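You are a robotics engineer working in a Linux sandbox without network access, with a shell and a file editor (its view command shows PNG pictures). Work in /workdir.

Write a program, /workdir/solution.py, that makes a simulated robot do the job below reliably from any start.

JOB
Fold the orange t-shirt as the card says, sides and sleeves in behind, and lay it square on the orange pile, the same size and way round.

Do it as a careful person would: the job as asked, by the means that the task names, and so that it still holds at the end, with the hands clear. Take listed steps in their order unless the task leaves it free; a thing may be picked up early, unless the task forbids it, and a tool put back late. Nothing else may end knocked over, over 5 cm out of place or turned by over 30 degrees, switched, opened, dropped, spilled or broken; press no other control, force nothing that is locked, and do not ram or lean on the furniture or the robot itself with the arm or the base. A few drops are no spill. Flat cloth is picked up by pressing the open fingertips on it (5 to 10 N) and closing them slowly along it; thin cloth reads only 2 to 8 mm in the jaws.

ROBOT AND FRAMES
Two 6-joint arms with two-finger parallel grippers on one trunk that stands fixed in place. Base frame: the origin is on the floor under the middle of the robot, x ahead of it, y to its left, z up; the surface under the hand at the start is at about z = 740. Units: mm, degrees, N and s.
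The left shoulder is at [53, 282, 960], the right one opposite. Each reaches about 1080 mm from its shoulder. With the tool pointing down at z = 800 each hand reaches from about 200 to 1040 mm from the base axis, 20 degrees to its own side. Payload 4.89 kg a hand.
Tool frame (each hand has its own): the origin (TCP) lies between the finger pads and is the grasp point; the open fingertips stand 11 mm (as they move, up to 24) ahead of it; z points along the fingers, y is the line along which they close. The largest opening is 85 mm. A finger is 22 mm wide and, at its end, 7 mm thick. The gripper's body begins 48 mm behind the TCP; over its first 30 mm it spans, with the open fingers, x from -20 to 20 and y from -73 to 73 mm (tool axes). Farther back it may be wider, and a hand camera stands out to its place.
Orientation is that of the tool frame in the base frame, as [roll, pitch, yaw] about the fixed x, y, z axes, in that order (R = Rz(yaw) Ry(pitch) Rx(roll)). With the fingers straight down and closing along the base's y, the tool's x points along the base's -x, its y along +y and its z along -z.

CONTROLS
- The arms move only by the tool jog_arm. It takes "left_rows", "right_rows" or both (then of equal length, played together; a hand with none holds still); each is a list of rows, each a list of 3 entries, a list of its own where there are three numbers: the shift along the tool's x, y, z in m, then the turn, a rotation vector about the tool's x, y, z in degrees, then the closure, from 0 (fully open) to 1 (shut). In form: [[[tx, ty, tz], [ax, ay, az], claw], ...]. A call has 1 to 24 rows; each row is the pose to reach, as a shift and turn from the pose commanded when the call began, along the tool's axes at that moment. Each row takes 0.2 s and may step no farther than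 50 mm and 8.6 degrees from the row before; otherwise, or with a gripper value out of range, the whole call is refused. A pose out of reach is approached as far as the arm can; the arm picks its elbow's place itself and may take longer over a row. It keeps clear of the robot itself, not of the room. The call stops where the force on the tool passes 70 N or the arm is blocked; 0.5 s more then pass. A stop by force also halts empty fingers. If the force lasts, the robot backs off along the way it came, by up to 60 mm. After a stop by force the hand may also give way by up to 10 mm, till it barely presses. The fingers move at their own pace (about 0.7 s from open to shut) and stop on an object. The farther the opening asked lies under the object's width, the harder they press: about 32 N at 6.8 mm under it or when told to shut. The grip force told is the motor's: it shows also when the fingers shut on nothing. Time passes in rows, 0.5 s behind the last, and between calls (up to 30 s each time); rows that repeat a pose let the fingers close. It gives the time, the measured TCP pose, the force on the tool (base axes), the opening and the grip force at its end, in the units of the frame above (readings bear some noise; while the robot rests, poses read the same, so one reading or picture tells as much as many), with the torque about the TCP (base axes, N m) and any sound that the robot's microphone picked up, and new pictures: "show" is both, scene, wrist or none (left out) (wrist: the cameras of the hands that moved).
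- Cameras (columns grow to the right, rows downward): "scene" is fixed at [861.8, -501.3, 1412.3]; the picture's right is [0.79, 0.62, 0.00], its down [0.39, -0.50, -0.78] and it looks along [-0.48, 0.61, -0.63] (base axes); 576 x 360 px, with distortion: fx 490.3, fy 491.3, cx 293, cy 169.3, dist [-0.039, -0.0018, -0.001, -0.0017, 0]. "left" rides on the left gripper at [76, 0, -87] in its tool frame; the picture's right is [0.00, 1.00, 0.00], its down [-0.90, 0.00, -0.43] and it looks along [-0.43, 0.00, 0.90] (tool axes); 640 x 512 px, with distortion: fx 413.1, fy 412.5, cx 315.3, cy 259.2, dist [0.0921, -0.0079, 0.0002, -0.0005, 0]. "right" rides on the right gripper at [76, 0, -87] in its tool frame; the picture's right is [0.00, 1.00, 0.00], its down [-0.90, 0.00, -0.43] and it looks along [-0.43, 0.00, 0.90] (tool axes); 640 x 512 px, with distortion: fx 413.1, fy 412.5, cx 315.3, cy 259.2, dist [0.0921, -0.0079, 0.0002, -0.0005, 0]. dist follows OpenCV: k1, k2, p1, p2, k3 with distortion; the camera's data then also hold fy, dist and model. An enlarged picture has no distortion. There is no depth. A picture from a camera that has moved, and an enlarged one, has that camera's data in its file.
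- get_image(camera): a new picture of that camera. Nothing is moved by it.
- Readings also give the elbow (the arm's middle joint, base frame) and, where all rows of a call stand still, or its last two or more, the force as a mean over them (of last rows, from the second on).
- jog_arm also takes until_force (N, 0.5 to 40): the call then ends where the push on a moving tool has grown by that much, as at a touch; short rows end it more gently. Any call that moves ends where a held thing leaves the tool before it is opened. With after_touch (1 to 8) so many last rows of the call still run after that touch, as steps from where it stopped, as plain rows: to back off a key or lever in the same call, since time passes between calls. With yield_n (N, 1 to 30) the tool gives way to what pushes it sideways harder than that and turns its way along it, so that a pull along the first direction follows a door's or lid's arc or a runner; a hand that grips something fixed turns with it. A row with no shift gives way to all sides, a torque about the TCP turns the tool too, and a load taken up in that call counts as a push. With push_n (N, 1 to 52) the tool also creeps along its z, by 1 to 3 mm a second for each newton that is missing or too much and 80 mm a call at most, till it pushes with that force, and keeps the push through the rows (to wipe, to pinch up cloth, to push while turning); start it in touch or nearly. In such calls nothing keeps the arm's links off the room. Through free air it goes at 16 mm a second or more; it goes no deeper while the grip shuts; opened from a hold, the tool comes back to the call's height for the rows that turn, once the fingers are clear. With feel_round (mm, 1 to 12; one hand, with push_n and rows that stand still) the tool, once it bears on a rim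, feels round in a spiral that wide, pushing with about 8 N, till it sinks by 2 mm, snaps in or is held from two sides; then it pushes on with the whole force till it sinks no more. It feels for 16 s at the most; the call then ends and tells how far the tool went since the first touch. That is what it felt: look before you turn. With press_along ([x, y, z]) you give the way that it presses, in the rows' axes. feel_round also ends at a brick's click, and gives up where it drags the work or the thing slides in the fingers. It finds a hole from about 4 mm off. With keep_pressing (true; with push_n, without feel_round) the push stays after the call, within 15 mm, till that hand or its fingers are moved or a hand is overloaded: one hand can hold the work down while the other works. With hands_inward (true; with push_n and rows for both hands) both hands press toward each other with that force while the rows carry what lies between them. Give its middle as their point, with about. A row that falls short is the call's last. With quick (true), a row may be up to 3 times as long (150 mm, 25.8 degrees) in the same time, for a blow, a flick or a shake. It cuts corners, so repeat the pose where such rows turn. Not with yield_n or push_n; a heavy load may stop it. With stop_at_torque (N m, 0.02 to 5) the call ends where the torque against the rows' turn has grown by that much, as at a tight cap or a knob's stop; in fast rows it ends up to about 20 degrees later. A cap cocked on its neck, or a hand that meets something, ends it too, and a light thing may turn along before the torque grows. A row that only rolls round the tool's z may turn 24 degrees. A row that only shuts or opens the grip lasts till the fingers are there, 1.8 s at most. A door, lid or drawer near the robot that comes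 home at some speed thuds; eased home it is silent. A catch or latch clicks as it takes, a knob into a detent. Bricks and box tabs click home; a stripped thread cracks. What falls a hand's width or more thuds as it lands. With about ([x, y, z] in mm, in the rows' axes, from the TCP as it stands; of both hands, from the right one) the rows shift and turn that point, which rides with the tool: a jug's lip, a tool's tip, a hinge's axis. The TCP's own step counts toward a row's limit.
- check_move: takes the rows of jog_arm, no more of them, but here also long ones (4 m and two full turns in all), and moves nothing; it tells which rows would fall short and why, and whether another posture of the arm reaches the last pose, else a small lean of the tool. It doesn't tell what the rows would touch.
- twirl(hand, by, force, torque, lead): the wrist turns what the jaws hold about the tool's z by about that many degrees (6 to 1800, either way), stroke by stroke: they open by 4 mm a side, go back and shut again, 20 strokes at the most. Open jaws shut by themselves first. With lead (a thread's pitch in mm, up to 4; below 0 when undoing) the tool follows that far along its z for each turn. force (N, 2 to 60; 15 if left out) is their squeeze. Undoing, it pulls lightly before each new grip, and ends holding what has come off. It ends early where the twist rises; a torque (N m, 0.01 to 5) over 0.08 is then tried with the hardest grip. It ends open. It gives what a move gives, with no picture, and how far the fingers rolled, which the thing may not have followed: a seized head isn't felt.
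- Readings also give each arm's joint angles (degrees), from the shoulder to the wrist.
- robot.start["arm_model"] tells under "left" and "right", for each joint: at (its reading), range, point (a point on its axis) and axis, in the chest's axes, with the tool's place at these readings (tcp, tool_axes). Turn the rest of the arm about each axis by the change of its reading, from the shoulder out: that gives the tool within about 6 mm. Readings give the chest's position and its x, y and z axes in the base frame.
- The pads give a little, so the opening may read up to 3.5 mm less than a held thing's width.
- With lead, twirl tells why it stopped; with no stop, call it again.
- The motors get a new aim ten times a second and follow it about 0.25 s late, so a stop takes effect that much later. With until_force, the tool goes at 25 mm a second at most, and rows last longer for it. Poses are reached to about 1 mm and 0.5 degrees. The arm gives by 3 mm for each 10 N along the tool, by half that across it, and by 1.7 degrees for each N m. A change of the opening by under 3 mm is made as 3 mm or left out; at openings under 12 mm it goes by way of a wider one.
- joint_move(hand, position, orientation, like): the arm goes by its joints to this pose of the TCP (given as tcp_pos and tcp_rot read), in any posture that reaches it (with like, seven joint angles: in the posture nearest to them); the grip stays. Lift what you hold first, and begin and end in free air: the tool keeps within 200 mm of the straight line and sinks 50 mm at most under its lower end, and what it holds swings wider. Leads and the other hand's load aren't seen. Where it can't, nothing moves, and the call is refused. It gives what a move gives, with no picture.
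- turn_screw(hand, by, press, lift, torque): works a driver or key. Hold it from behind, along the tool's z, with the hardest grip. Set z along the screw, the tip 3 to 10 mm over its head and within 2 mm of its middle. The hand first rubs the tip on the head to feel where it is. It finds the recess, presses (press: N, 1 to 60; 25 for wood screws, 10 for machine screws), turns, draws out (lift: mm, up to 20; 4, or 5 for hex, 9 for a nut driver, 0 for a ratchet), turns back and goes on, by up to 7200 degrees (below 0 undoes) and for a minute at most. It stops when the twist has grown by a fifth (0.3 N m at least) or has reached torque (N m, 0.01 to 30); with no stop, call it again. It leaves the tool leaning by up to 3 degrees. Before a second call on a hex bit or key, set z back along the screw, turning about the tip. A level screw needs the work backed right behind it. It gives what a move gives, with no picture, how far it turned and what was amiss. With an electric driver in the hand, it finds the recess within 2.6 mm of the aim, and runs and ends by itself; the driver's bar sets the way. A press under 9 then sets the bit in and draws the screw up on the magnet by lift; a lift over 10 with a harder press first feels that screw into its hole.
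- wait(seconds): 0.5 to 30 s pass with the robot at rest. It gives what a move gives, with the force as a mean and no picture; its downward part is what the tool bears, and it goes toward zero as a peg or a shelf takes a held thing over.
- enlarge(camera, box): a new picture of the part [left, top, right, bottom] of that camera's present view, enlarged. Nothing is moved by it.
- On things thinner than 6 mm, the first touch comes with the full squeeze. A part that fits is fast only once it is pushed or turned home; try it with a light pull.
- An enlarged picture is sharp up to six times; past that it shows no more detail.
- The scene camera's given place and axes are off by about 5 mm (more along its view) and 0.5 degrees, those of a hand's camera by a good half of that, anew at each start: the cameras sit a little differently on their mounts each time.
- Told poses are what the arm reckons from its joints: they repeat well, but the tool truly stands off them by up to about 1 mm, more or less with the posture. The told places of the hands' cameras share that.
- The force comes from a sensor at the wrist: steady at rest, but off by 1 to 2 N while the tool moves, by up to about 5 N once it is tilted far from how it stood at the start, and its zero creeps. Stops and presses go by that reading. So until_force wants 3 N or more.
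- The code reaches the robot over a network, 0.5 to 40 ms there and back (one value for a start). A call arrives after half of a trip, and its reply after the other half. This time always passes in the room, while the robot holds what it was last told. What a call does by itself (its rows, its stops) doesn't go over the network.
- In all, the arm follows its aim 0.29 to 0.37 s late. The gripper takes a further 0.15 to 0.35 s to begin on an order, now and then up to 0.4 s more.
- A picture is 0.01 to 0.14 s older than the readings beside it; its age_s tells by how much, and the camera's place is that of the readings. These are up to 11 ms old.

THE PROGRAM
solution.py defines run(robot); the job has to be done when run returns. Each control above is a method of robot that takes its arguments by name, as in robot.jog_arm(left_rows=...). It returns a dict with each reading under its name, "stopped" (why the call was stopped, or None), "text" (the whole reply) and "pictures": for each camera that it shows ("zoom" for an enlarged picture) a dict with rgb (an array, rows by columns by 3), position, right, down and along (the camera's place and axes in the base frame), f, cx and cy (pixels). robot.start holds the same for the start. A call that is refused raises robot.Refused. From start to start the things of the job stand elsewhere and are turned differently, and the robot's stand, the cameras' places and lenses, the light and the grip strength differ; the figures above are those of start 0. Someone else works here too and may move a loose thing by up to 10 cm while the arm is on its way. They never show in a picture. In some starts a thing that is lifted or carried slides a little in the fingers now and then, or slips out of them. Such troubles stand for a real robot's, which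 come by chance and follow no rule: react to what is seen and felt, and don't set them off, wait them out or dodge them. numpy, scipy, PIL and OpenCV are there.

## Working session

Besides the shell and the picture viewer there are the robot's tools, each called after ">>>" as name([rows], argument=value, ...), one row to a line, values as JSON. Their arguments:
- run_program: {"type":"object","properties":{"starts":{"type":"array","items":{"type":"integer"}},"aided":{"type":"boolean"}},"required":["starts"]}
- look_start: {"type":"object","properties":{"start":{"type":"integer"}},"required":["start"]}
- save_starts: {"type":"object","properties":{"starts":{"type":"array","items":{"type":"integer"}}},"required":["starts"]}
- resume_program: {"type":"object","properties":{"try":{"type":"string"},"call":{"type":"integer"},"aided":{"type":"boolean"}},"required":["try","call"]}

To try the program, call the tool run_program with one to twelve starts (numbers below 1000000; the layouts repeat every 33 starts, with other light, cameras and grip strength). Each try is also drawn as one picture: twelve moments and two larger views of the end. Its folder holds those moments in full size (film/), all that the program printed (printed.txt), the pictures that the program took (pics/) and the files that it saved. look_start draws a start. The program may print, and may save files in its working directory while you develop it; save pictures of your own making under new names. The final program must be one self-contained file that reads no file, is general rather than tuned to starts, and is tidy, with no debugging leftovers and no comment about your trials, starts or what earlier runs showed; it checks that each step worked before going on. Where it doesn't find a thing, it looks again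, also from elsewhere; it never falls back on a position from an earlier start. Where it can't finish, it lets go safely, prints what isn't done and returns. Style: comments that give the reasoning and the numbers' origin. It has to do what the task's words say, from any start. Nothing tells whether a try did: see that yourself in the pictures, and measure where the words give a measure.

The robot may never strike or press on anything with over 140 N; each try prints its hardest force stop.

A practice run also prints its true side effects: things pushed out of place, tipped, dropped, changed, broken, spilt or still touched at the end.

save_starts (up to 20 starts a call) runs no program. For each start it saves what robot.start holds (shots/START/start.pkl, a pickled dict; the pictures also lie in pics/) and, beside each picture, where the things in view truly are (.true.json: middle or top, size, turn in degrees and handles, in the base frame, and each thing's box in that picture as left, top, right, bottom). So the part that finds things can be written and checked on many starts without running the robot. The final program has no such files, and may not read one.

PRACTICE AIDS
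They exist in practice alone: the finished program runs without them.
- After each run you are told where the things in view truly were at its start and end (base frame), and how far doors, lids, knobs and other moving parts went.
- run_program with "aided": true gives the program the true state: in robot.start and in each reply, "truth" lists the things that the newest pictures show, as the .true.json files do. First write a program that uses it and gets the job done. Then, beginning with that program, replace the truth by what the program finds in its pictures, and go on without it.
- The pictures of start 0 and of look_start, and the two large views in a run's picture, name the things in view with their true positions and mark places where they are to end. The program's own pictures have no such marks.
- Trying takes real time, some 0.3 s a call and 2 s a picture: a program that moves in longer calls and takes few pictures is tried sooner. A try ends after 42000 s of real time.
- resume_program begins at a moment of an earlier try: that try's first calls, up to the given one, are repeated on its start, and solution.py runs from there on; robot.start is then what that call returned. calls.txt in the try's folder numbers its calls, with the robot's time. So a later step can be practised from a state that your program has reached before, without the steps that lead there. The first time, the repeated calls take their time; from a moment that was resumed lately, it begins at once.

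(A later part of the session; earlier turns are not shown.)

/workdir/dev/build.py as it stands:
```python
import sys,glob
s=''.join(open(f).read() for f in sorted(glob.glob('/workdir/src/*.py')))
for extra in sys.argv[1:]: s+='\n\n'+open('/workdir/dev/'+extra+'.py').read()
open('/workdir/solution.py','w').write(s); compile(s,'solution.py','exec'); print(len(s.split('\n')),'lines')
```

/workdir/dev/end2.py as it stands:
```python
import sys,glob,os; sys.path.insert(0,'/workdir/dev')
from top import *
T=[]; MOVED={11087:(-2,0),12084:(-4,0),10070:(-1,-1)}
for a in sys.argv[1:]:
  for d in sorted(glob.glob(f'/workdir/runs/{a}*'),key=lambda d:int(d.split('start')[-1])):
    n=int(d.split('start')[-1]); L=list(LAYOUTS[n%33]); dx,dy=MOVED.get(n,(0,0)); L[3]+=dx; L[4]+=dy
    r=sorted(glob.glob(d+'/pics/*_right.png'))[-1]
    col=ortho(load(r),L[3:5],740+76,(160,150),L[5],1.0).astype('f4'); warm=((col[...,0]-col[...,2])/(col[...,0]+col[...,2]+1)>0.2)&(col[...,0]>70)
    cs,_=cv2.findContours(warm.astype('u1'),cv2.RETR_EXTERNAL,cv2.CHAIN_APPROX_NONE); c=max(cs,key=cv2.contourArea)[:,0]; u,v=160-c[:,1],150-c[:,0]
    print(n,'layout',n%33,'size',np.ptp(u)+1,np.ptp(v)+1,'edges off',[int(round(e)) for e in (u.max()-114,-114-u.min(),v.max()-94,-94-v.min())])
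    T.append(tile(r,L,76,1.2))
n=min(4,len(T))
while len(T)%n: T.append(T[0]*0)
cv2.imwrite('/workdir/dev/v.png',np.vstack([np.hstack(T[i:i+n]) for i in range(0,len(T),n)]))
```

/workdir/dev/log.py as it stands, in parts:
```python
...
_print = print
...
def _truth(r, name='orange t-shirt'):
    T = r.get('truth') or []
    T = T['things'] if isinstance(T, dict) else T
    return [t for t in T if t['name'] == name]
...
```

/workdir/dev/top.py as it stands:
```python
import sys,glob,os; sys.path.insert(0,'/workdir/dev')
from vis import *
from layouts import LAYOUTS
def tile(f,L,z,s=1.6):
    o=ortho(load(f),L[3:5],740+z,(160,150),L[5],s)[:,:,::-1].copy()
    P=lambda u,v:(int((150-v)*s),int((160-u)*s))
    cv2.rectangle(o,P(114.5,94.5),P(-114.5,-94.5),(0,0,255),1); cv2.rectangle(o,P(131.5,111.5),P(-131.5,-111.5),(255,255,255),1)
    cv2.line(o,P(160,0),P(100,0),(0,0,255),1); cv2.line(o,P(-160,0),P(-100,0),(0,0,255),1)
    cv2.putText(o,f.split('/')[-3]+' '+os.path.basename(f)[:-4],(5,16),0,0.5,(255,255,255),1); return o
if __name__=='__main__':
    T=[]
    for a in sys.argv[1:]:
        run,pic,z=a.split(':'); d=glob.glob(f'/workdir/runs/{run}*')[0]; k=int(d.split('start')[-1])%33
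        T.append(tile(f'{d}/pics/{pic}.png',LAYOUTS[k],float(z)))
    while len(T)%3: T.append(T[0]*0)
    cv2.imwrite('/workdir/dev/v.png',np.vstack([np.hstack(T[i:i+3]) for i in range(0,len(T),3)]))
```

>>> resume_program(try="061_start1007", call=63, aided=true)

```text
start 1007: the program ran to its end; ended at 171 s after 6 calls; force stops 0; side effects: none; picture: runs/063_start1007/film.png
truly, at the start (base frame, mm): orange t-shirt middle [608.0, -47.0, 742.0], its own corners (two of the hem, then the upper outer ends) [[372.0, -208.0, 742.0], [381.0, 125.0, 742.0], [730.0, 202.0, 743.0], [716.0, -302.0, 743.0]], the middle of its top edge [811.0, -52.0, 742.0], 100% lying open; folded orange t-shirt middle [531.0, -477.0, 792.0], turned -70.0 degrees; folded orange t-shirt middle [535.0, -473.0, 771.0], turned -69.0 degrees; folded orange t-shirt middle [532.0, -478.0, 750.0], turned -71.0 degrees
truly, at the end (base frame, mm): orange t-shirt middle [519.0, -480.0, 813.0], its own corners (two of the hem, then the upper outer ends) [[591.0, -409.0, 808.0], [618.0, -492.0, 806.0], [559.0, -419.0, 817.0], [594.0, -505.0, 813.0]], the middle of its top edge [627.0, -433.0, 804.0], 29% lying open; folded orange t-shirt middle [531.0, -477.0, 792.0], turned -70.0 degrees; folded orange t-shirt middle [535.0, -473.0, 771.0], turned -69.0 degrees; folded orange t-shirt middle [532.0, -478.0, 750.0], turned -71.0 degrees
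END top 830.0 centre [519.0, -480.0, 813.0] neck [627.0, -433.0, 804.0]
```

>>> resume_program(try="061_start2014", call=58, aided=true)

```text
start 2014: the program ran to its end; ended at 170 s after 6 calls; force stops 0; side effects: none; picture: runs/064_start2014/film.png
truly, at the start (base frame, mm): orange t-shirt middle [662.0, 5.0, 742.0], its own corners (two of the hem, then the upper outer ends) [[423.0, -151.0, 742.0], [439.0, 182.0, 742.0], [789.0, 251.0, 743.0], [765.0, -253.0, 743.0]], the middle of its top edge [865.0, -5.0, 742.0], 100% lying open; folded orange t-shirt middle [548.0, -481.0, 792.0], turned -87.0 degrees; folded orange t-shirt middle [555.0, -472.0, 771.0], turned -85.0 degrees; folded orange t-shirt middle [550.0, -481.0, 750.0], turned -88.0 degrees
truly, at the end (base frame, mm): orange t-shirt middle [543.0, -478.0, 813.0], its own corners (two of the hem, then the upper outer ends) [[637.0, -437.0, 811.0], [635.0, -505.0, 808.0], [591.0, -425.0, 818.0], [597.0, -524.0, 813.0]], the middle of its top edge [660.0, -473.0, 803.0], 28% lying open; folded orange t-shirt middle [548.0, -481.0, 792.0], turned -87.0 degrees; folded orange t-shirt middle [555.0, -472.0, 771.0], turned -85.0 degrees; folded orange t-shirt middle [550.0, -481.0, 750.0], turned -88.0 degrees
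END top 830.0 centre [543.0, -478.0, 813.0] neck [660.0, -473.0, 803.0]
```

>>> resume_program(try="061_start3021", call=58, aided=true)

```text
start 3021: the program ran to its end; ended at 169 s after 6 calls; force stops 0; side effects: none; picture: runs/065_start3021/film.png
truly, at the start (base frame, mm): orange t-shirt middle [730.0, 92.0, 742.0], its own corners (two of the hem, then the upper outer ends) [[505.0, -84.0, 742.0], [492.0, 249.0, 742.0], [835.0, 349.0, 743.0], [855.0, -155.0, 743.0]], the middle of its top edge [933.0, 100.0, 742.0], 100% lying open; folded orange t-shirt middle [599.0, -353.0, 792.0], turned -95.0 degrees; folded orange t-shirt middle [605.0, -352.0, 771.0], turned -94.0 degrees; folded orange t-shirt middle [599.0, -360.0, 750.0], turned -97.0 degrees
truly, at the end (base frame, mm): orange t-shirt middle [595.0, -349.0, 813.0], its own corners (two of the hem, then the upper outer ends) [[689.0, -334.0, 807.0], [677.0, -398.0, 809.0], [648.0, -299.0, 819.0], [641.0, -403.0, 812.0]], the middle of its top edge [713.0, -361.0, 803.0], 28% lying open; folded orange t-shirt middle [605.0, -352.0, 771.0], turned -94.0 degrees
END top 829.0 centre [595.0, -349.0, 813.0] neck [713.0, -361.0, 803.0]
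```

>>> resume_program(try="061_start4028", call=58, aided=true)

```text
start 4028: the program ran to its end; ended at 167 s after 6 calls; force stops 0; side effects: none; picture: runs/066_start4028/film.png
truly, at the start (base frame, mm): orange t-shirt middle [619.0, 65.0, 742.0], its own corners (two of the hem, then the upper outer ends) [[425.0, -144.0, 742.0], [359.0, 183.0, 742.0], [682.0, 335.0, 743.0], [781.0, -160.0, 743.0]], the middle of its top edge [818.0, 105.0, 742.0], 100% lying open; folded orange t-shirt middle [639.0, -355.0, 792.0], turned -95.0 degrees; folded orange t-shirt middle [645.0, -353.0, 771.0], turned -93.0 degrees; folded orange t-shirt middle [639.0, -361.0, 750.0], turned -96.0 degrees
truly, at the end (base frame, mm): orange t-shirt middle [637.0, -354.0, 814.0], its own corners (two of the hem, then the upper outer ends) [[719.0, -318.0, 805.0], [712.0, -388.0, 814.0], [701.0, -312.0, 825.0], [685.0, -403.0, 812.0]], the middle of its top edge [753.0, -357.0, 804.0], 28% lying open; folded orange t-shirt middle [639.0, -355.0, 792.0], turned -95.0 degrees; folded orange t-shirt middle [645.0, -353.0, 771.0], turned -93.0 degrees; folded orange t-shirt middle [639.0, -361.0, 750.0], turned -96.0 degrees
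END top 834.0 centre [637.0, -354.0, 814.0] neck [753.0, -357.0, 804.0]
```

>>> resume_program(try="061_start5035", call=64, aided=true)

```text
start 5035: the program ran to its end; ended at 183 s after 6 calls; force stops 0; side effects: none; picture: runs/067_start5035/film.png
truly, at the start (base frame, mm): orange t-shirt middle [650.0, -61.0, 742.0], its own corners (two of the hem, then the upper outer ends) [[461.0, -274.0, 742.0], [387.0, 51.0, 742.0], [707.0, 211.0, 743.0], [817.0, -282.0, 743.0]], the middle of its top edge [848.0, -16.0, 742.0], 100% lying open; folded orange t-shirt middle [547.0, -443.0, 792.0], turned -113.0 degrees; folded orange t-shirt middle [552.0, -440.0, 771.0], turned -111.0 degrees; folded orange t-shirt middle [544.0, -442.0, 750.0], turned -114.0 degrees
truly, at the end (base frame, mm): orange t-shirt middle [539.0, -439.0, 814.0], its own corners (two of the hem, then the upper outer ends) [[638.0, -440.0, 807.0], [594.0, -486.0, 814.0], [610.0, -407.0, 827.0], [570.0, -506.0, 814.0]], the middle of its top edge [653.0, -476.0, 804.0], 28% lying open; folded orange t-shirt middle [547.0, -443.0, 792.0], turned -113.0 degrees; folded orange t-shirt middle [552.0, -440.0, 771.0], turned -111.0 degrees; folded orange t-shirt middle [544.0, -442.0, 750.0], turned -114.0 degrees
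END top 833.0 centre [539.0, -439.0, 814.0] neck [653.0, -476.0, 804.0]
```

>>> resume_program(try="061_start6042", call=58, aided=true)

```text
start 6042: the program ran to its end; ended at 168 s after 6 calls; force stops 0; side effects: none; picture: runs/068_start6042/film.png
truly, at the start (base frame, mm): orange t-shirt middle [637.0, -23.0, 742.0], its own corners (two of the hem, then the upper outer ends) [[370.0, -123.0, 742.0], [457.0, 199.0, 742.0], [814.0, 191.0, 743.0], [682.0, -296.0, 743.0]], the middle of its top edge [833.0, -76.0, 742.0], 100% lying open; folded orange t-shirt middle [605.0, -465.0, 792.0], turned -110.0 degrees; folded orange t-shirt middle [610.0, -463.0, 771.0], turned -108.0 degrees
truly, at the end (base frame, mm): orange t-shirt middle [599.0, -461.0, 813.0], its own corners (two of the hem, then the upper outer ends) [[701.0, -450.0, 807.0], [673.0, -520.0, 808.0], [656.0, -440.0, 815.0], [627.0, -529.0, 813.0]], the middle of its top edge [710.0, -504.0, 804.0], 29% lying open; folded orange t-shirt middle [605.0, -465.0, 792.0], turned -110.0 degrees; folded orange t-shirt middle [610.0, -463.0, 771.0], turned -108.0 degrees
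END top 834.0 centre [599.0, -461.0, 813.0] neck [710.0, -504.0, 804.0]
```

>>> resume_program(try="061_start7049", call=58, aided=true)

```text
start 7049: the program ran to its end; ended at 170 s after 6 calls; force stops 0; side effects: none; picture: runs/069_start7049/film.png
truly, at the start (base frame, mm): orange t-shirt middle [649.0, -61.0, 742.0], its own corners (two of the hem, then the upper outer ends) [[423.0, -235.0, 742.0], [413.0, 98.0, 742.0], [756.0, 195.0, 744.0], [772.0, -310.0, 743.0]], the middle of its top edge [852.0, -55.0, 742.0], 100% lying open; folded orange t-shirt middle [606.0, -448.0, 792.0], turned -74.0 degrees; folded orange t-shirt middle [610.0, -440.0, 771.0], turned -72.0 degrees; folded orange t-shirt middle [607.0, -446.0, 750.0], turned -75.0 degrees
truly, at the end (base frame, mm): orange t-shirt middle [605.0, -448.0, 813.0], its own corners (two of the hem, then the upper outer ends) [[684.0, -398.0, 806.0], [691.0, -465.0, 810.0], [637.0, -381.0, 823.0], [672.0, -478.0, 817.0]], the middle of its top edge [720.0, -416.0, 799.0], 28% lying open; folded orange t-shirt middle [606.0, -448.0, 792.0], turned -74.0 degrees; folded orange t-shirt middle [610.0, -440.0, 771.0], turned -72.0 degrees; folded orange t-shirt middle [607.0, -446.0, 750.0], turned -75.0 degrees
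END top 830.0 centre [605.0, -448.0, 813.0] neck [720.0, -416.0, 799.0]
```

>>> resume_program(try="061_start8056", call=58, aided=true)

```text
start 8056: the program ran to its end; ended at 165 s after 6 calls; force stops 0; side effects: none; picture: runs/070_start8056/film.png
truly, at the start (base frame, mm): orange t-shirt middle [699.0, 91.0, 742.0], its own corners (two of the hem, then the upper outer ends) [[472.0, -82.0, 742.0], [463.0, 251.0, 742.0], [807.0, 346.0, 743.0], [821.0, -158.0, 743.0]], the middle of its top edge [902.0, 97.0, 742.0], 100% lying open; folded orange t-shirt middle [514.0, -279.0, 792.0], turned -90.0 degrees; folded orange t-shirt middle [522.0, -273.0, 771.0], turned -89.0 degrees; folded orange t-shirt middle [514.0, -282.0, 750.0], turned -91.0 degrees
truly, at the end (base frame, mm): orange t-shirt middle [510.0, -282.0, 813.0], its own corners (two of the hem, then the upper outer ends) [[600.0, -238.0, 806.0], [590.0, -304.0, 813.0], [563.0, -233.0, 817.0], [564.0, -330.0, 816.0]], the middle of its top edge [630.0, -296.0, 802.0], 29% lying open; folded orange t-shirt middle [514.0, -279.0, 792.0], turned -90.0 degrees; folded orange t-shirt middle [522.0, -273.0, 771.0], turned -89.0 degrees; folded orange t-shirt middle [514.0, -282.0, 750.0], turned -91.0 degrees
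END top 832.0 centre [510.0, -282.0, 813.0] neck [630.0, -296.0, 802.0]
```

>>> resume_program(try="061_start10070", call=69, aided=true)

```text
start 10070: the program ran to its end; ended at 188 s after 6 calls; force stops 0; side effects: none; picture: runs/071_start10070/film.png
truly, at the start (base frame, mm): orange t-shirt middle [520.0, -61.0, 742.0], its own corners (two of the hem, then the upper outer ends) [[283.0, -219.0, 742.0], [295.0, 114.0, 742.0], [644.0, 187.0, 743.0], [626.0, -318.0, 743.0]], the middle of its top edge [723.0, -69.0, 742.0], 100% lying open; folded orange t-shirt middle [521.0, -560.0, 792.0], turned -115.0 degrees; folded orange t-shirt middle [526.0, -555.0, 771.0], turned -114.0 degrees; folded orange t-shirt middle [518.0, -557.0, 750.0], turned -117.0 degrees
truly, at the end (base frame, mm): orange t-shirt middle [518.0, -560.0, 814.0], its own corners (two of the hem, then the upper outer ends) [[616.0, -566.0, 811.0], [572.0, -630.0, 812.0], [586.0, -534.0, 821.0], [541.0, -622.0, 819.0]], the middle of its top edge [622.0, -616.0, 801.0], 28% lying open; folded orange t-shirt middle [520.0, -561.0, 792.0], turned -115.0 degrees; folded orange t-shirt middle [525.0, -555.0, 771.0], turned -114.0 degrees; folded orange t-shirt middle [519.0, -554.0, 750.0], turned -117.0 degrees
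END top 830.0 centre [518.0, -560.0, 814.0] neck [622.0, -616.0, 801.0]
```

>>> resume_program(try="061_start11087", call=75, aided=true)

```text
start 11087: the program ran to its end; ended at 205 s after 6 calls; force stops 0; side effects: none; picture: runs/072_start11087/film.png
truly, at the start (base frame, mm): orange t-shirt middle [717.0, -91.0, 742.0], its own corners (two of the hem, then the upper outer ends) [[496.0, -271.0, 742.0], [476.0, 62.0, 742.0], [817.0, 168.0, 743.0], [847.0, -336.0, 743.0]], the middle of its top edge [920.0, -79.0, 742.0], 100% lying open; folded orange t-shirt middle [805.0, -470.0, 792.0], turned -71.0 degrees; folded orange t-shirt middle [809.0, -465.0, 771.0], turned -70.0 degrees
truly, at the end (base frame, mm): orange t-shirt middle [797.0, -472.0, 813.0], its own corners (two of the hem, then the upper outer ends) [[878.0, -403.0, 807.0], [893.0, -479.0, 811.0], [839.0, -411.0, 820.0], [857.0, -499.0, 819.0]], the middle of its top edge [906.0, -431.0, 804.0], 28% lying open; folded orange t-shirt middle [807.0, -465.0, 771.0], turned -70.0 degrees; folded orange t-shirt middle [804.0, -469.0, 750.0], turned -72.0 degrees
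END top 830.0 centre [797.0, -472.0, 813.0] neck [906.0, -431.0, 804.0]
```

>>> resume_program(try="061_start12084", call=69, aided=true)

```text
start 12084: the program ran to its end; ended at 195 s after 6 calls; force stops 0; side effects: none; picture: runs/073_start12084/film.png
truly, at the start (base frame, mm): orange t-shirt middle [621.0, -25.0, 742.0], its own corners (two of the hem, then the upper outer ends) [[400.0, -205.0, 742.0], [380.0, 128.0, 742.0], [721.0, 234.0, 743.0], [751.0, -270.0, 743.0]], the middle of its top edge [824.0, -13.0, 742.0], 100% lying open; folded orange t-shirt middle [703.0, -498.0, 792.0], turned -63.0 degrees; folded orange t-shirt middle [705.0, -496.0, 771.0], turned -62.0 degrees
truly, at the end (base frame, mm): orange t-shirt middle [693.0, -501.0, 813.0], its own corners (two of the hem, then the upper outer ends) [[759.0, -434.0, 808.0], [789.0, -495.0, 807.0], [730.0, -437.0, 818.0], [757.0, -527.0, 812.0]], the middle of its top edge [799.0, -446.0, 804.0], 29% lying open; folded orange t-shirt middle [701.0, -496.0, 771.0], turned -62.0 degrees
END top 829.0 centre [693.0, -501.0, 813.0] neck [799.0, -446.0, 804.0]
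```

```bash
cd /workdir && python3 dev/build.py && md5sum solution.py && python3 dev/stereo.py 06[2-9] 07[0-3] | cut -c1-200
```

```text
1043 lines
2c70a46473bc79423a045187374ce29c  solution.py
062_start9063 z | len 229 wid 188 med 179 low 169 out 5/5 yaw 0.2 v0 3 | u -113..115 v -90..97 out L5 R5 fill 0.91 median 89 p90 93 max 97
063_start1007 z | len 235 wid 193 med 183 low 169 out 5/5 yaw -0.1 v0 1 | u -116..118 v -95..97 out L5 R5 fill 0.90 median 87 p90 91 max 93
064_start2014 z | len 223 wid 184 med 176 low 163 out 4/4 yaw 1.5 v0 -2 | u -113..109 v -92..91 out L6 R2 fill 0.91 median 76 p90 79 max 84
065_start3021 z | len 232 wid 185 med 180 low 169 out 1/4 yaw 0.7 v0 -2 | u -120..111 v -94..90 out L2 R4 fill 0.92 median 86 p90 89 max 92
066_start4028 z | len 228 wid 187 med 182 low 169 out 2/4 yaw 0.5 v0 4 | u -117..110 v -89..97 out L2 R3 fill 0.92 median 86 p90 91 max 95
067_start5035 z | len 233 wid 180 med 175 low 169 out 2/4 yaw -0.3 v0 2 | u -112..120 v -89..90 out L2 R4 fill 0.92 median 85 p90 89 max 93
068_start6042 z | len 231 wid 189 med 183 low 174 out 4/2 yaw 2.5 v0 -2 | u -112..118 v -95..95 out L5 R1 fill 0.92 median 84 p90 87 max 95
069_start7049 z | len 228 wid 186 med 177 low 169 out 4/5 yaw 1.9 v0 -2 | u -115..112 v -93..93 out L7 R3 fill 0.92 median 85 p90 89 max 91
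070_start8056 z | len 232 wid 188 med 181 low 168 out 4/4 yaw 4.0 v0 0 | u -115..116 v -92..98 out L9 R1 fill 0.91 median 83 p90 87 max 91
071_start10070 z | len 228 wid 188 med 182 low 169 out 3/4 yaw 1.4 v0 -0 | u -120..107 v -93..94 out L4 R3 fill 0.91 median 84 p90 88 max 90
072_start11087 z | len 234 wid 198 med 188 low 171 out 4/5 yaw 0.7 v0 1 | u -115..118 v -97..100 out L6 R4 fill 0.89 median 90 p90 94 max 96
073_start12084 z | len 231 wid 188 med 181 low 165 out 5/3 yaw 0.5 v0 2 | u -115..115 v -91..96 out L5 R3 fill 0.90 median 82 p90 86 max 88
```

View /workdir/dev/v.png

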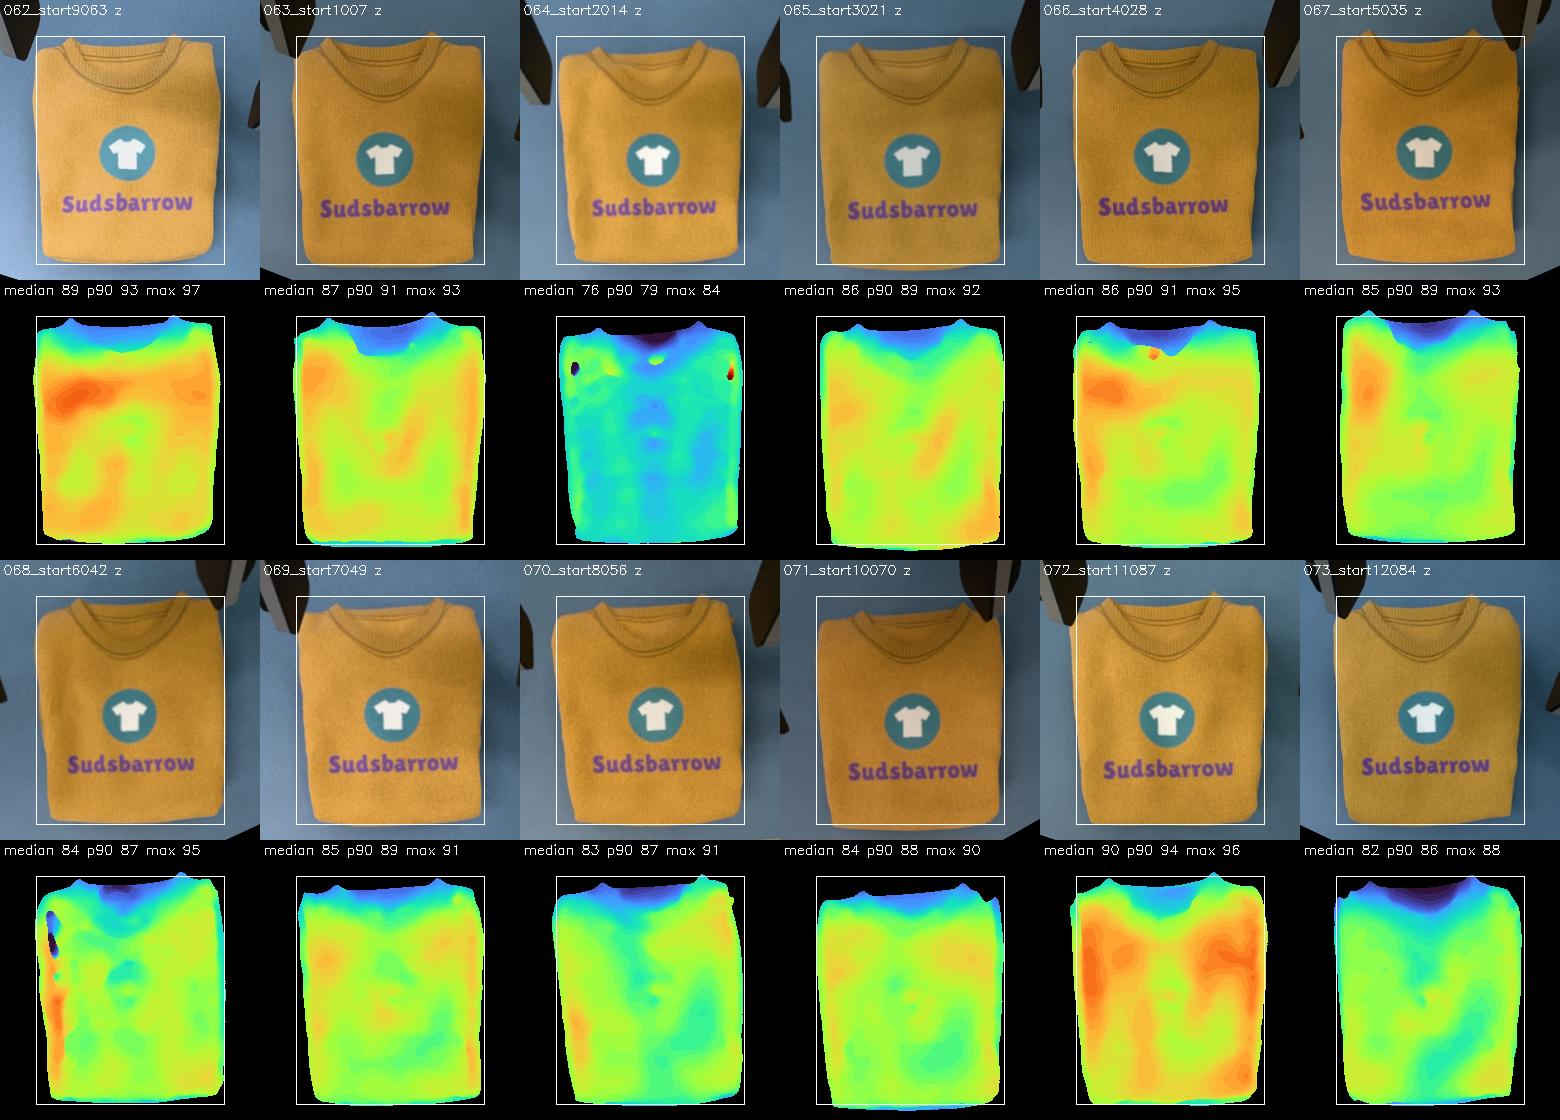

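>>> run_program(starts=[16507,16509,16510,16511,16512,16514,16515,16522,16524,16526,16527])

```text
start 16507: the program ran to its end; ended at 175 s after 65 calls; force stops 0; side effects: none; picture: runs/074_start16507/film.png
truly, at the start (base frame, mm): orange t-shirt middle [619.0, -32.0, 742.0], its own corners (two of the hem, then the upper outer ends) [[346.0, -114.0, 742.0], [454.0, 201.0, 742.0], [810.0, 169.0, 743.0], [645.0, -308.0, 743.0]], the middle of its top edge [811.0, -98.0, 742.0], 100% lying open; folded orange t-shirt middle [613.0, -468.0, 792.0], turned -66.0 degrees; folded orange t-shirt middle [616.0, -466.0, 771.0], turned -65.0 degrees; folded orange t-shirt middle [614.0, -472.0, 750.0], turned -68.0 degrees
truly, at the end (base frame, mm): orange t-shirt middle [609.0, -467.0, 814.0], its own corners (two of the hem, then the upper outer ends) [[676.0, -395.0, 816.0], [690.0, -465.0, 813.0], [634.0, -401.0, 819.0], [680.0, -480.0, 819.0]], the middle of its top edge [718.0, -423.0, 803.0], 29% lying open
The shirt is folded; it lies 3 mm off the middle of the pile and juts out by 1 mm.

start 16509: the program ran to its end; ended at 164 s after 59 calls; force stops 0; side effects: none; picture: runs/074_start16509/film.png
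truly, at the start (base frame, mm): orange t-shirt middle [722.0, -81.0, 742.0], its own corners (two of the hem, then the upper outer ends) [[486.0, -241.0, 742.0], [496.0, 92.0, 742.0], [844.0, 167.0, 743.0], [829.0, -337.0, 743.0]], the middle of its top edge [925.0, -87.0, 742.0], 100% lying open; folded orange t-shirt middle [595.0, -422.0, 792.0], turned -81.0 degrees; folded orange t-shirt middle [601.0, -411.0, 771.0], turned -80.0 degrees; folded orange t-shirt middle [597.0, -418.0, 750.0], turned -82.0 degrees
truly, at the end (base frame, mm): orange t-shirt middle [589.0, -425.0, 813.0], its own corners (two of the hem, then the upper outer ends) [[675.0, -372.0, 806.0], [685.0, -453.0, 807.0], [638.0, -371.0, 818.0], [651.0, -472.0, 815.0]], the middle of its top edge [704.0, -406.0, 804.0], 28% lying open
The shirt is folded; it lies 1 mm off the middle of the pile and juts out by 3 mm.

start 16510: the program ran to its end; ended at 159 s after 58 calls; force stops 0; side effects: none; picture: runs/074_start16510/film.png
truly, at the start (base frame, mm): orange t-shirt middle [561.0, 45.0, 742.0], its own corners (two of the hem, then the upper outer ends) [[292.0, -49.0, 742.0], [386.0, 270.0, 742.0], [741.0, 255.0, 743.0], [600.0, -229.0, 743.0]], the middle of its top edge [755.0, -12.0, 742.0], 100% lying open; folded orange t-shirt middle [494.0, -372.0, 792.0], turned -100.0 degrees; folded orange t-shirt middle [500.0, -374.0, 771.0], turned -99.0 degrees; folded orange t-shirt middle [493.0, -380.0, 750.0], turned -101.0 degrees
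truly, at the end (base frame, mm): orange t-shirt middle [482.0, -368.0, 814.0], its own corners (two of the hem, then the upper outer ends) [[585.0, -341.0, 812.0], [554.0, -403.0, 812.0], [541.0, -325.0, 820.0], [536.0, -419.0, 816.0]], the middle of its top edge [597.0, -389.0, 804.0], 28% lying open; folded orange t-shirt middle [494.0, -372.0, 792.0], turned -100.0 degrees; folded orange t-shirt middle [500.0, -374.0, 771.0], turned -99.0 degrees; folded orange t-shirt middle [493.0, -380.0, 750.0], turned -101.0 degrees
The shirt is folded; it lies 8 mm off the middle of the pile and juts out by 6 mm.

start 16511: the program ran to its end; ended at 174 s after 59 calls; force stops 0; side effects: none; picture: runs/074_start16511/film.png
truly, at the start (base frame, mm): orange t-shirt middle [628.0, 122.0, 742.0], its own corners (two of the hem, then the upper outer ends) [[419.0, -72.0, 742.0], [378.0, 258.0, 742.0], [711.0, 386.0, 743.0], [773.0, -115.0, 743.0]], the middle of its top edge [829.0, 147.0, 742.0], 100% lying open; folded orange t-shirt middle [624.0, -365.0, 792.0], turned -103.0 degrees; folded orange t-shirt middle [630.0, -367.0, 771.0], turned -102.0 degrees; folded orange t-shirt middle [623.0, -370.0, 750.0], turned -104.0 degrees
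truly, at the end (base frame, mm): orange t-shirt middle [619.0, -365.0, 814.0], its own corners (two of the hem, then the upper outer ends) [[718.0, -355.0, 808.0], [696.0, -419.0, 806.0], [683.0, -319.0, 819.0], [649.0, -431.0, 813.0]], the middle of its top edge [738.0, -389.0, 802.0], 28% lying open; folded orange t-shirt middle [624.0, -365.0, 792.0], turned -103.0 degrees; folded orange t-shirt middle [630.0, -367.0, 771.0], turned -102.0 degrees; folded orange t-shirt middle [623.0, -370.0, 750.0], turned -104.0 degrees
The shirt is folded; it lies 6 mm off the middle of the pile and juts out by 2 mm.

start 16512: the program ran to its end; ended at 167 s after 58 calls; force stops 0; side effects: none; picture: runs/074_start16512/film.png
truly, at the start (base frame, mm): orange t-shirt middle [640.0, 34.0, 742.0], its own corners (two of the hem, then the upper outer ends) [[440.0, -170.0, 742.0], [384.0, 159.0, 742.0], [710.0, 302.0, 743.0], [796.0, -195.0, 743.0]], the middle of its top edge [840.0, 68.0, 742.0], 100% lying open; folded orange t-shirt middle [581.0, -365.0, 792.0], turned -90.0 degrees; folded orange t-shirt middle [588.0, -360.0, 771.0], turned -89.0 degrees; folded orange t-shirt middle [581.0, -368.0, 750.0], turned -92.0 degrees
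truly, at the end (base frame, mm): orange t-shirt middle [571.0, -365.0, 814.0], its own corners (two of the hem, then the upper outer ends) [[654.0, -332.0, 810.0], [653.0, -406.0, 807.0], [632.0, -315.0, 825.0], [620.0, -417.0, 814.0]], the middle of its top edge [691.0, -358.0, 804.0], 29% lying open; folded orange t-shirt middle [581.0, -365.0, 792.0], turned -90.0 degrees; folded orange t-shirt middle [588.0, -360.0, 771.0], turned -89.0 degrees; folded orange t-shirt middle [581.0, -368.0, 750.0], turned -92.0 degrees
The shirt is folded; it lies 4 mm off the middle of the pile and juts out by 4 mm.

start 16514: the program ran to its end; ended at 163 s after 58 calls; force stops 0; side effects: none; picture: runs/074_start16514/film.png
truly, at the start (base frame, mm): orange t-shirt middle [655.0, 32.0, 742.0], its own corners (two of the hem, then the upper outer ends) [[386.0, -62.0, 742.0], [480.0, 258.0, 742.0], [837.0, 241.0, 743.0], [693.0, -242.0, 743.0]], the middle of its top edge [849.0, -25.0, 742.0], 100% lying open; folded orange t-shirt middle [509.0, -365.0, 792.0], turned -97.0 degrees; folded orange t-shirt middle [515.0, -365.0, 771.0], turned -95.0 degrees
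truly, at the end (base frame, mm): orange t-shirt middle [506.0, -366.0, 814.0], its own corners (two of the hem, then the upper outer ends) [[600.0, -346.0, 807.0], [569.0, -398.0, 816.0], [565.0, -329.0, 816.0], [552.0, -418.0, 812.0]], the middle of its top edge [620.0, -391.0, 803.0], 28% lying open; folded orange t-shirt middle [515.0, -365.0, 771.0], turned -95.0 degrees; folded orange t-shirt middle [508.0, -372.0, 750.0], turned -98.0 degrees
The shirt is folded; it lies 9 mm off the middle of the pile and juts out by 2 mm.

start 16515: the program ran to its end; ended at 145 s after 50 calls; force stops 0; side effects: none; picture: runs/074_start16515/film.png
truly, at the start (base frame, mm): orange t-shirt middle [585.0, 43.0, 742.0], its own corners (two of the hem, then the upper outer ends) [[381.0, -156.0, 742.0], [331.0, 173.0, 742.0], [661.0, 309.0, 743.0], [736.0, -190.0, 743.0]], the middle of its top edge [786.0, 73.0, 742.0], 100% lying open; folded orange t-shirt middle [557.0, -437.0, 792.0], turned -85.0 degrees; folded orange t-shirt middle [564.0, -427.0, 771.0], turned -84.0 degrees; folded orange t-shirt middle [560.0, -436.0, 750.0], turned -86.0 degrees
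truly, at the end (base frame, mm): orange t-shirt middle [587.0, 11.0, 745.0], its own corners (two of the hem, then the upper outer ends) [[376.0, -121.0, 742.0], [363.0, 19.0, 757.0], [707.0, -5.0, 752.0], [731.0, -176.0, 745.0]], the middle of its top edge [781.0, 73.0, 742.0], 74% lying open; folded orange t-shirt middle [557.0, -437.0, 792.0], turned -85.0 degrees; folded orange t-shirt middle [564.0, -427.0, 771.0], turned -84.0 degrees; folded orange t-shirt middle [560.0, -436.0, 750.0], turned -86.0 degrees
Trouble with the shirt with one side folded: the left hand has lost the cloth
Trouble with the shirt with one side folded: the shirt is no longer where it was seen
Trouble with the shirt with one side folded: the shirt is no longer where it was seen
Trouble with the shirt with one side folded: the shirt is no longer where it was seen
Trouble with the shirt with one side folded: the shirt is no longer where it was seen
Trouble with the shirt with one side folded: the shirt is no longer where it was seen
Trouble with the shirt with one side folded: the shirt is no longer where it was seen
Trouble with the shirt with one side folded: the shirt is no longer where it was seen
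Trouble with the shirt with one side folded: the shirt is no longer where it was seen
Trouble with the shirt with one side folded: the shirt is no longer where it was seen
Trouble with the shirt with one side folded: the shirt is no longer where it was seen
Not done: the shirt is not neatly on its pile (there is no getting on with the shirt with one side folded).

start 16522: the program ran to its end; ended at 184 s after 69 calls; force stops 0; side effects: none; picture: runs/074_start16522/film.png
truly, at the start (base frame, mm): orange t-shirt middle [647.0, -50.0, 742.0], its own corners (two of the hem, then the upper outer ends) [[413.0, -213.0, 742.0], [418.0, 120.0, 742.0], [766.0, 200.0, 743.0], [758.0, -304.0, 743.0]], the middle of its top edge [850.0, -53.0, 742.0], 100% lying open; folded orange t-shirt middle [653.0, -503.0, 792.0], turned -64.0 degrees; folded orange t-shirt middle [656.0, -500.0, 771.0], turned -63.0 degrees; folded orange t-shirt middle [654.0, -508.0, 750.0], turned -66.0 degrees
truly, at the end (base frame, mm): orange t-shirt middle [643.0, -506.0, 813.0], its own corners (two of the hem, then the upper outer ends) [[712.0, -439.0, 807.0], [726.0, -503.0, 812.0], [673.0, -437.0, 819.0], [712.0, -525.0, 814.0]], the middle of its top edge [747.0, -447.0, 804.0], 29% lying open; folded orange t-shirt middle [648.0, -506.0, 792.0], turned -64.0 degrees; folded orange t-shirt middle [650.0, -503.0, 771.0], turned -63.0 degrees; folded orange t-shirt middle [648.0, -509.0, 750.0], turned -65.0 degrees
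The shirt is folded; it lies 3 mm off the middle of the pile and juts out by 3 mm.

start 16524: the program ran to its end; ended at 169 s after 58 calls; force stops 0; side effects: none; picture: runs/074_start16524/film.png
truly, at the start (base frame, mm): orange t-shirt middle [631.0, 127.0, 742.0], its own corners (two of the hem, then the upper outer ends) [[442.0, -86.0, 742.0], [369.0, 239.0, 742.0], [687.0, 398.0, 743.0], [798.0, -94.0, 743.0]], the middle of its top edge [829.0, 172.0, 742.0], 100% lying open; folded orange t-shirt middle [584.0, -357.0, 792.0], turned -98.0 degrees; folded orange t-shirt middle [589.0, -358.0, 771.0], turned -97.0 degrees; folded orange t-shirt middle [583.0, -365.0, 750.0], turned -99.0 degrees
truly, at the end (base frame, mm): orange t-shirt middle [579.0, -359.0, 814.0], its own corners (two of the hem, then the upper outer ends) [[666.0, -336.0, 810.0], [657.0, -402.0, 807.0], [640.0, -311.0, 819.0], [609.0, -422.0, 812.0]], the middle of its top edge [697.0, -383.0, 804.0], 28% lying open; folded orange t-shirt middle [584.0, -357.0, 792.0], turned -98.0 degrees; folded orange t-shirt middle [589.0, -358.0, 771.0], turned -97.0 degrees; folded orange t-shirt middle [583.0, -365.0, 750.0], turned -99.0 degrees
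The shirt is folded; it lies 8 mm off the middle of the pile and juts out by 3 mm.

start 16526: the program ran to its end; ended at 161 s after 58 calls; force stops 0; side effects: none; picture: runs/074_start16526/film.png
truly, at the start (base frame, mm): orange t-shirt middle [622.0, -49.0, 742.0], its own corners (two of the hem, then the upper outer ends) [[381.0, -201.0, 742.0], [401.0, 131.0, 742.0], [752.0, 197.0, 743.0], [722.0, -307.0, 743.0]], the middle of its top edge [825.0, -61.0, 742.0], 100% lying open; folded orange t-shirt middle [558.0, -450.0, 792.0], turned -95.0 degrees; folded orange t-shirt middle [563.0, -449.0, 771.0], turned -94.0 degrees; folded orange t-shirt middle [557.0, -456.0, 750.0], turned -97.0 degrees
truly, at the end (base frame, mm): orange t-shirt middle [550.0, -450.0, 814.0], its own corners (two of the hem, then the upper outer ends) [[641.0, -425.0, 809.0], [637.0, -496.0, 806.0], [605.0, -405.0, 819.0], [595.0, -501.0, 819.0]], the middle of its top edge [666.0, -460.0, 804.0], 28% lying open; folded orange t-shirt middle [558.0, -450.0, 792.0], turned -95.0 degrees; folded orange t-shirt middle [563.0, -449.0, 771.0], turned -94.0 degrees; folded orange t-shirt middle [557.0, -456.0, 750.0], turned -97.0 degrees
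The shirt is folded; it lies 2 mm off the middle of the pile and juts out by 3 mm.

start 16527: the program ran to its end; ended at 161 s after 58 calls; force stops 0; side effects: none; picture: runs/074_start16527/film.png
truly, at the start (base frame, mm): orange t-shirt middle [684.0, -73.0, 742.0], its own corners (two of the hem, then the upper outer ends) [[453.0, -240.0, 742.0], [452.0, 93.0, 742.0], [798.0, 180.0, 743.0], [800.0, -325.0, 743.0]], the middle of its top edge [887.0, -72.0, 742.0], 100% lying open; folded orange t-shirt middle [600.0, -395.0, 792.0], turned -80.0 degrees; folded orange t-shirt middle [606.0, -384.0, 771.0], turned -79.0 degrees; folded orange t-shirt middle [602.0, -391.0, 750.0], turned -81.0 degrees
truly, at the end (base frame, mm): orange t-shirt middle [597.0, -396.0, 814.0], its own corners (two of the hem, then the upper outer ends) [[683.0, -355.0, 807.0], [691.0, -415.0, 807.0], [637.0, -333.0, 824.0], [650.0, -443.0, 814.0]], the middle of its top edge [714.0, -376.0, 803.0], 28% lying open; folded orange t-shirt middle [600.0, -395.0, 792.0], turned -80.0 degrees; folded orange t-shirt middle [606.0, -384.0, 771.0], turned -79.0 degrees; folded orange t-shirt middle [602.0, -391.0, 750.0], turned -81.0 degrees
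The shirt is folded; it lies 5 mm off the middle of the pile and juts out by 1 mm.
```

```bash
cd /workdir && python3 dev/end2.py 074
```

```text
16507 layout 7 size 232 190 edges off [4, -1, -3, 4]
16509 layout 9 size 233 193 edges off [3, 1, -2, 6]
16510 layout 10 size 235 190 edges off [-2, 8, 6, -5]
16511 layout 11 size 234 183 edges off [8, -3, 0, -6]
16512 layout 12 size 236 187 edges off [5, 2, -2, 0]
16514 layout 14 size 233 184 edges off [8, -4, -3, -2]
16515 layout 15 size 115 32 edges off [-27, -87, 18, -175]
16522 layout 22 size 236 192 edges off [4, 3, 3, 0]
16524 layout 24 size 236 189 edges off [6, 1, -4, 4]
16526 layout 26 size 236 191 edges off [3, 4, 2, 0]
16527 layout 27 size 233 191 edges off [3, 1, -1, 3]
```

View /workdir/dev/v.png

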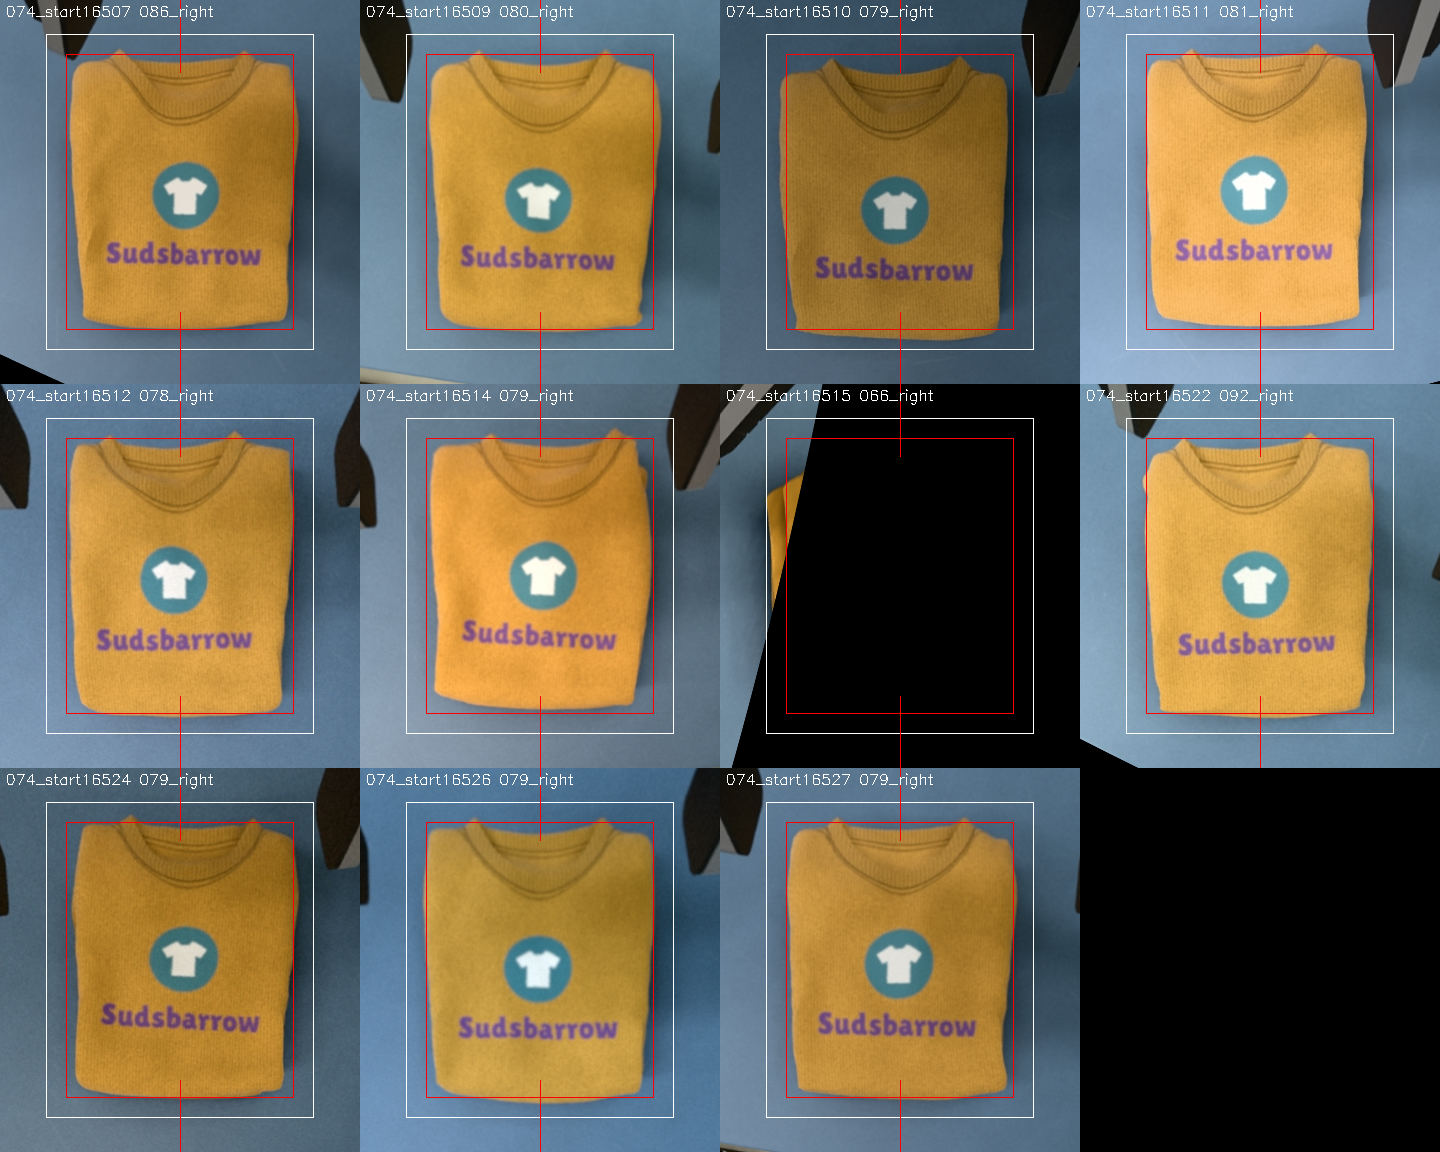

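```bash
cd /workdir; md5sum solution.py src/main.py; head -24 runs/074_start16515/calls.txt; ls runs/074_start16515/pics | grep png | head -40 | tr '\n' ' '
```

```text
2c70a46473bc79423a045187374ce29c  solution.py
2c70a46473bc79423a045187374ce29c  src/main.py
1 1.9 s jog_arm
2 5.0 s jog_arm
3 6.9 s jog_arm
4 8.8 s jog_arm
5 10.9 s jog_arm
6 15.4 s jog_arm
7 16.5 s jog_arm
8 19.8 s jog_arm
9 23.6 s jog_arm
10 25.8 s jog_arm
11 27.7 s jog_arm
12 32.1 s jog_arm
13 33.2 s jog_arm
14 36.5 s jog_arm
15 40.3 s jog_arm
16 44.4 s jog_arm
17 46.6 s jog_arm
18 49.5 s jog_arm
19 51.3 s jog_arm
20 54.6 s jog_arm
21 57.7 s jog_arm
22 59.4 s jog_arm
23 63.9 s jog_arm
24 66.8 s jog_arm
000_left.png 000_right.png 000_scene.png 001_left.png 001_right.png 002_left.png 002_right.png 003_left.png 003_right.png 005_left.png 005_right.png 006_left.png 006_right.png 007_left.png 007_right.png 014_left.png 014_right.png 015_left.png 015_right.png 025_left.png 025_right.png 026_left.png 026_right.png 029_left.png 029_right.png 030_left.png 030_right.png 033_left.png 033_right.png 034_left.png 034_right.png 037_left.png 037_right.png 038_left.png 038_right.png 041_left.png 041_right.png 042_left.png 042_right.png 045_left.png 
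```

View /workdir/runs/074_start16515/film.png

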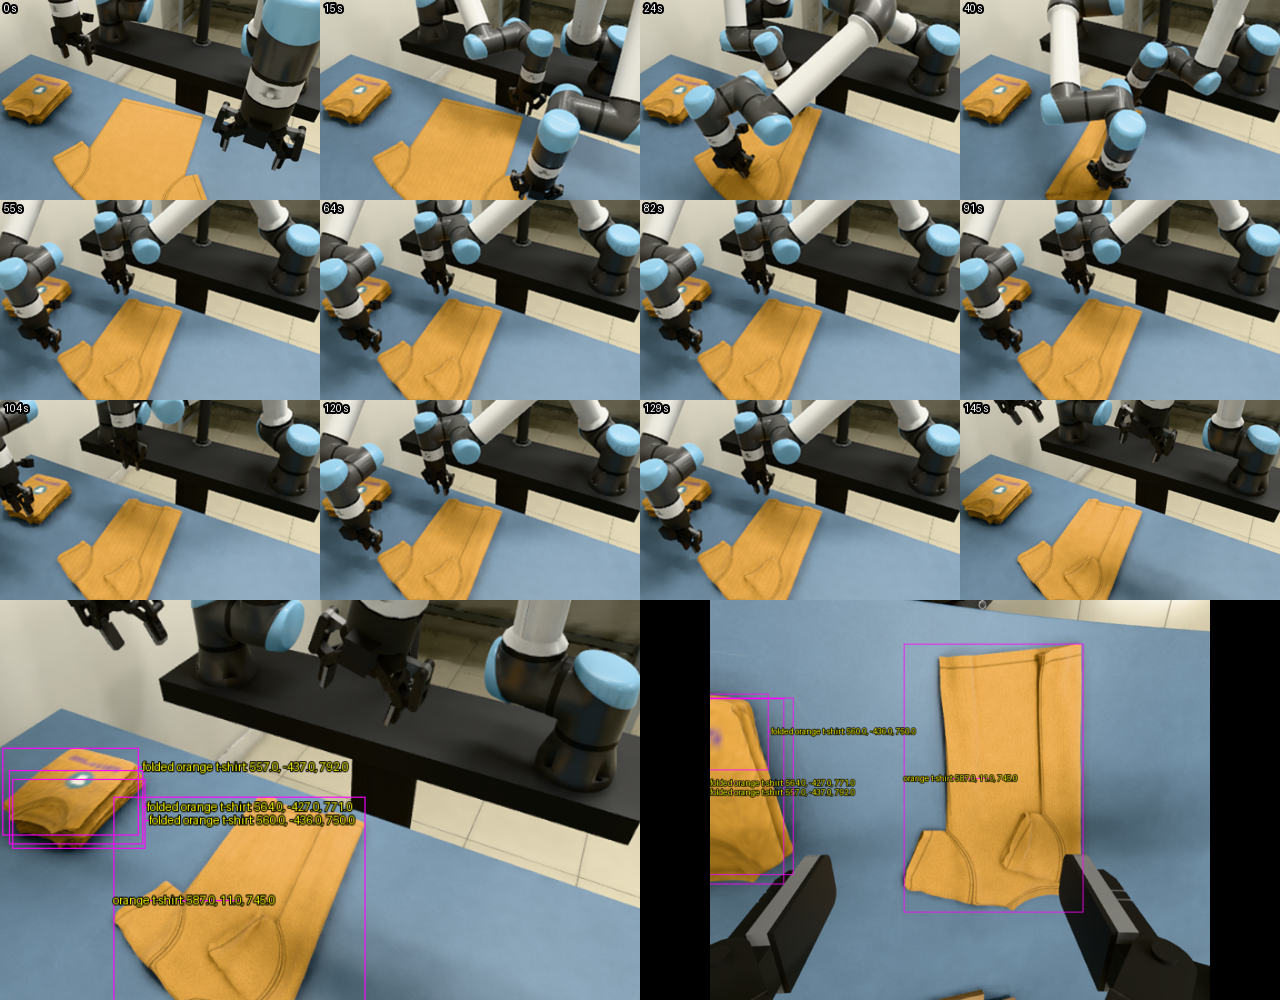

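```bash
cd /workdir && cat > dev/probe.py <<'E'
def run(robot):
    _print(robot.start['text'][:1500])
    for cam in ('left', 'right', 'scene'):
        r = robot.get_image(camera=cam)
        for t in _truth(r): _print(cam, t['own_corners'], t['corners'], t['top_z'])
E
python3 dev/build.py log probe
```

```text
1140 lines
```

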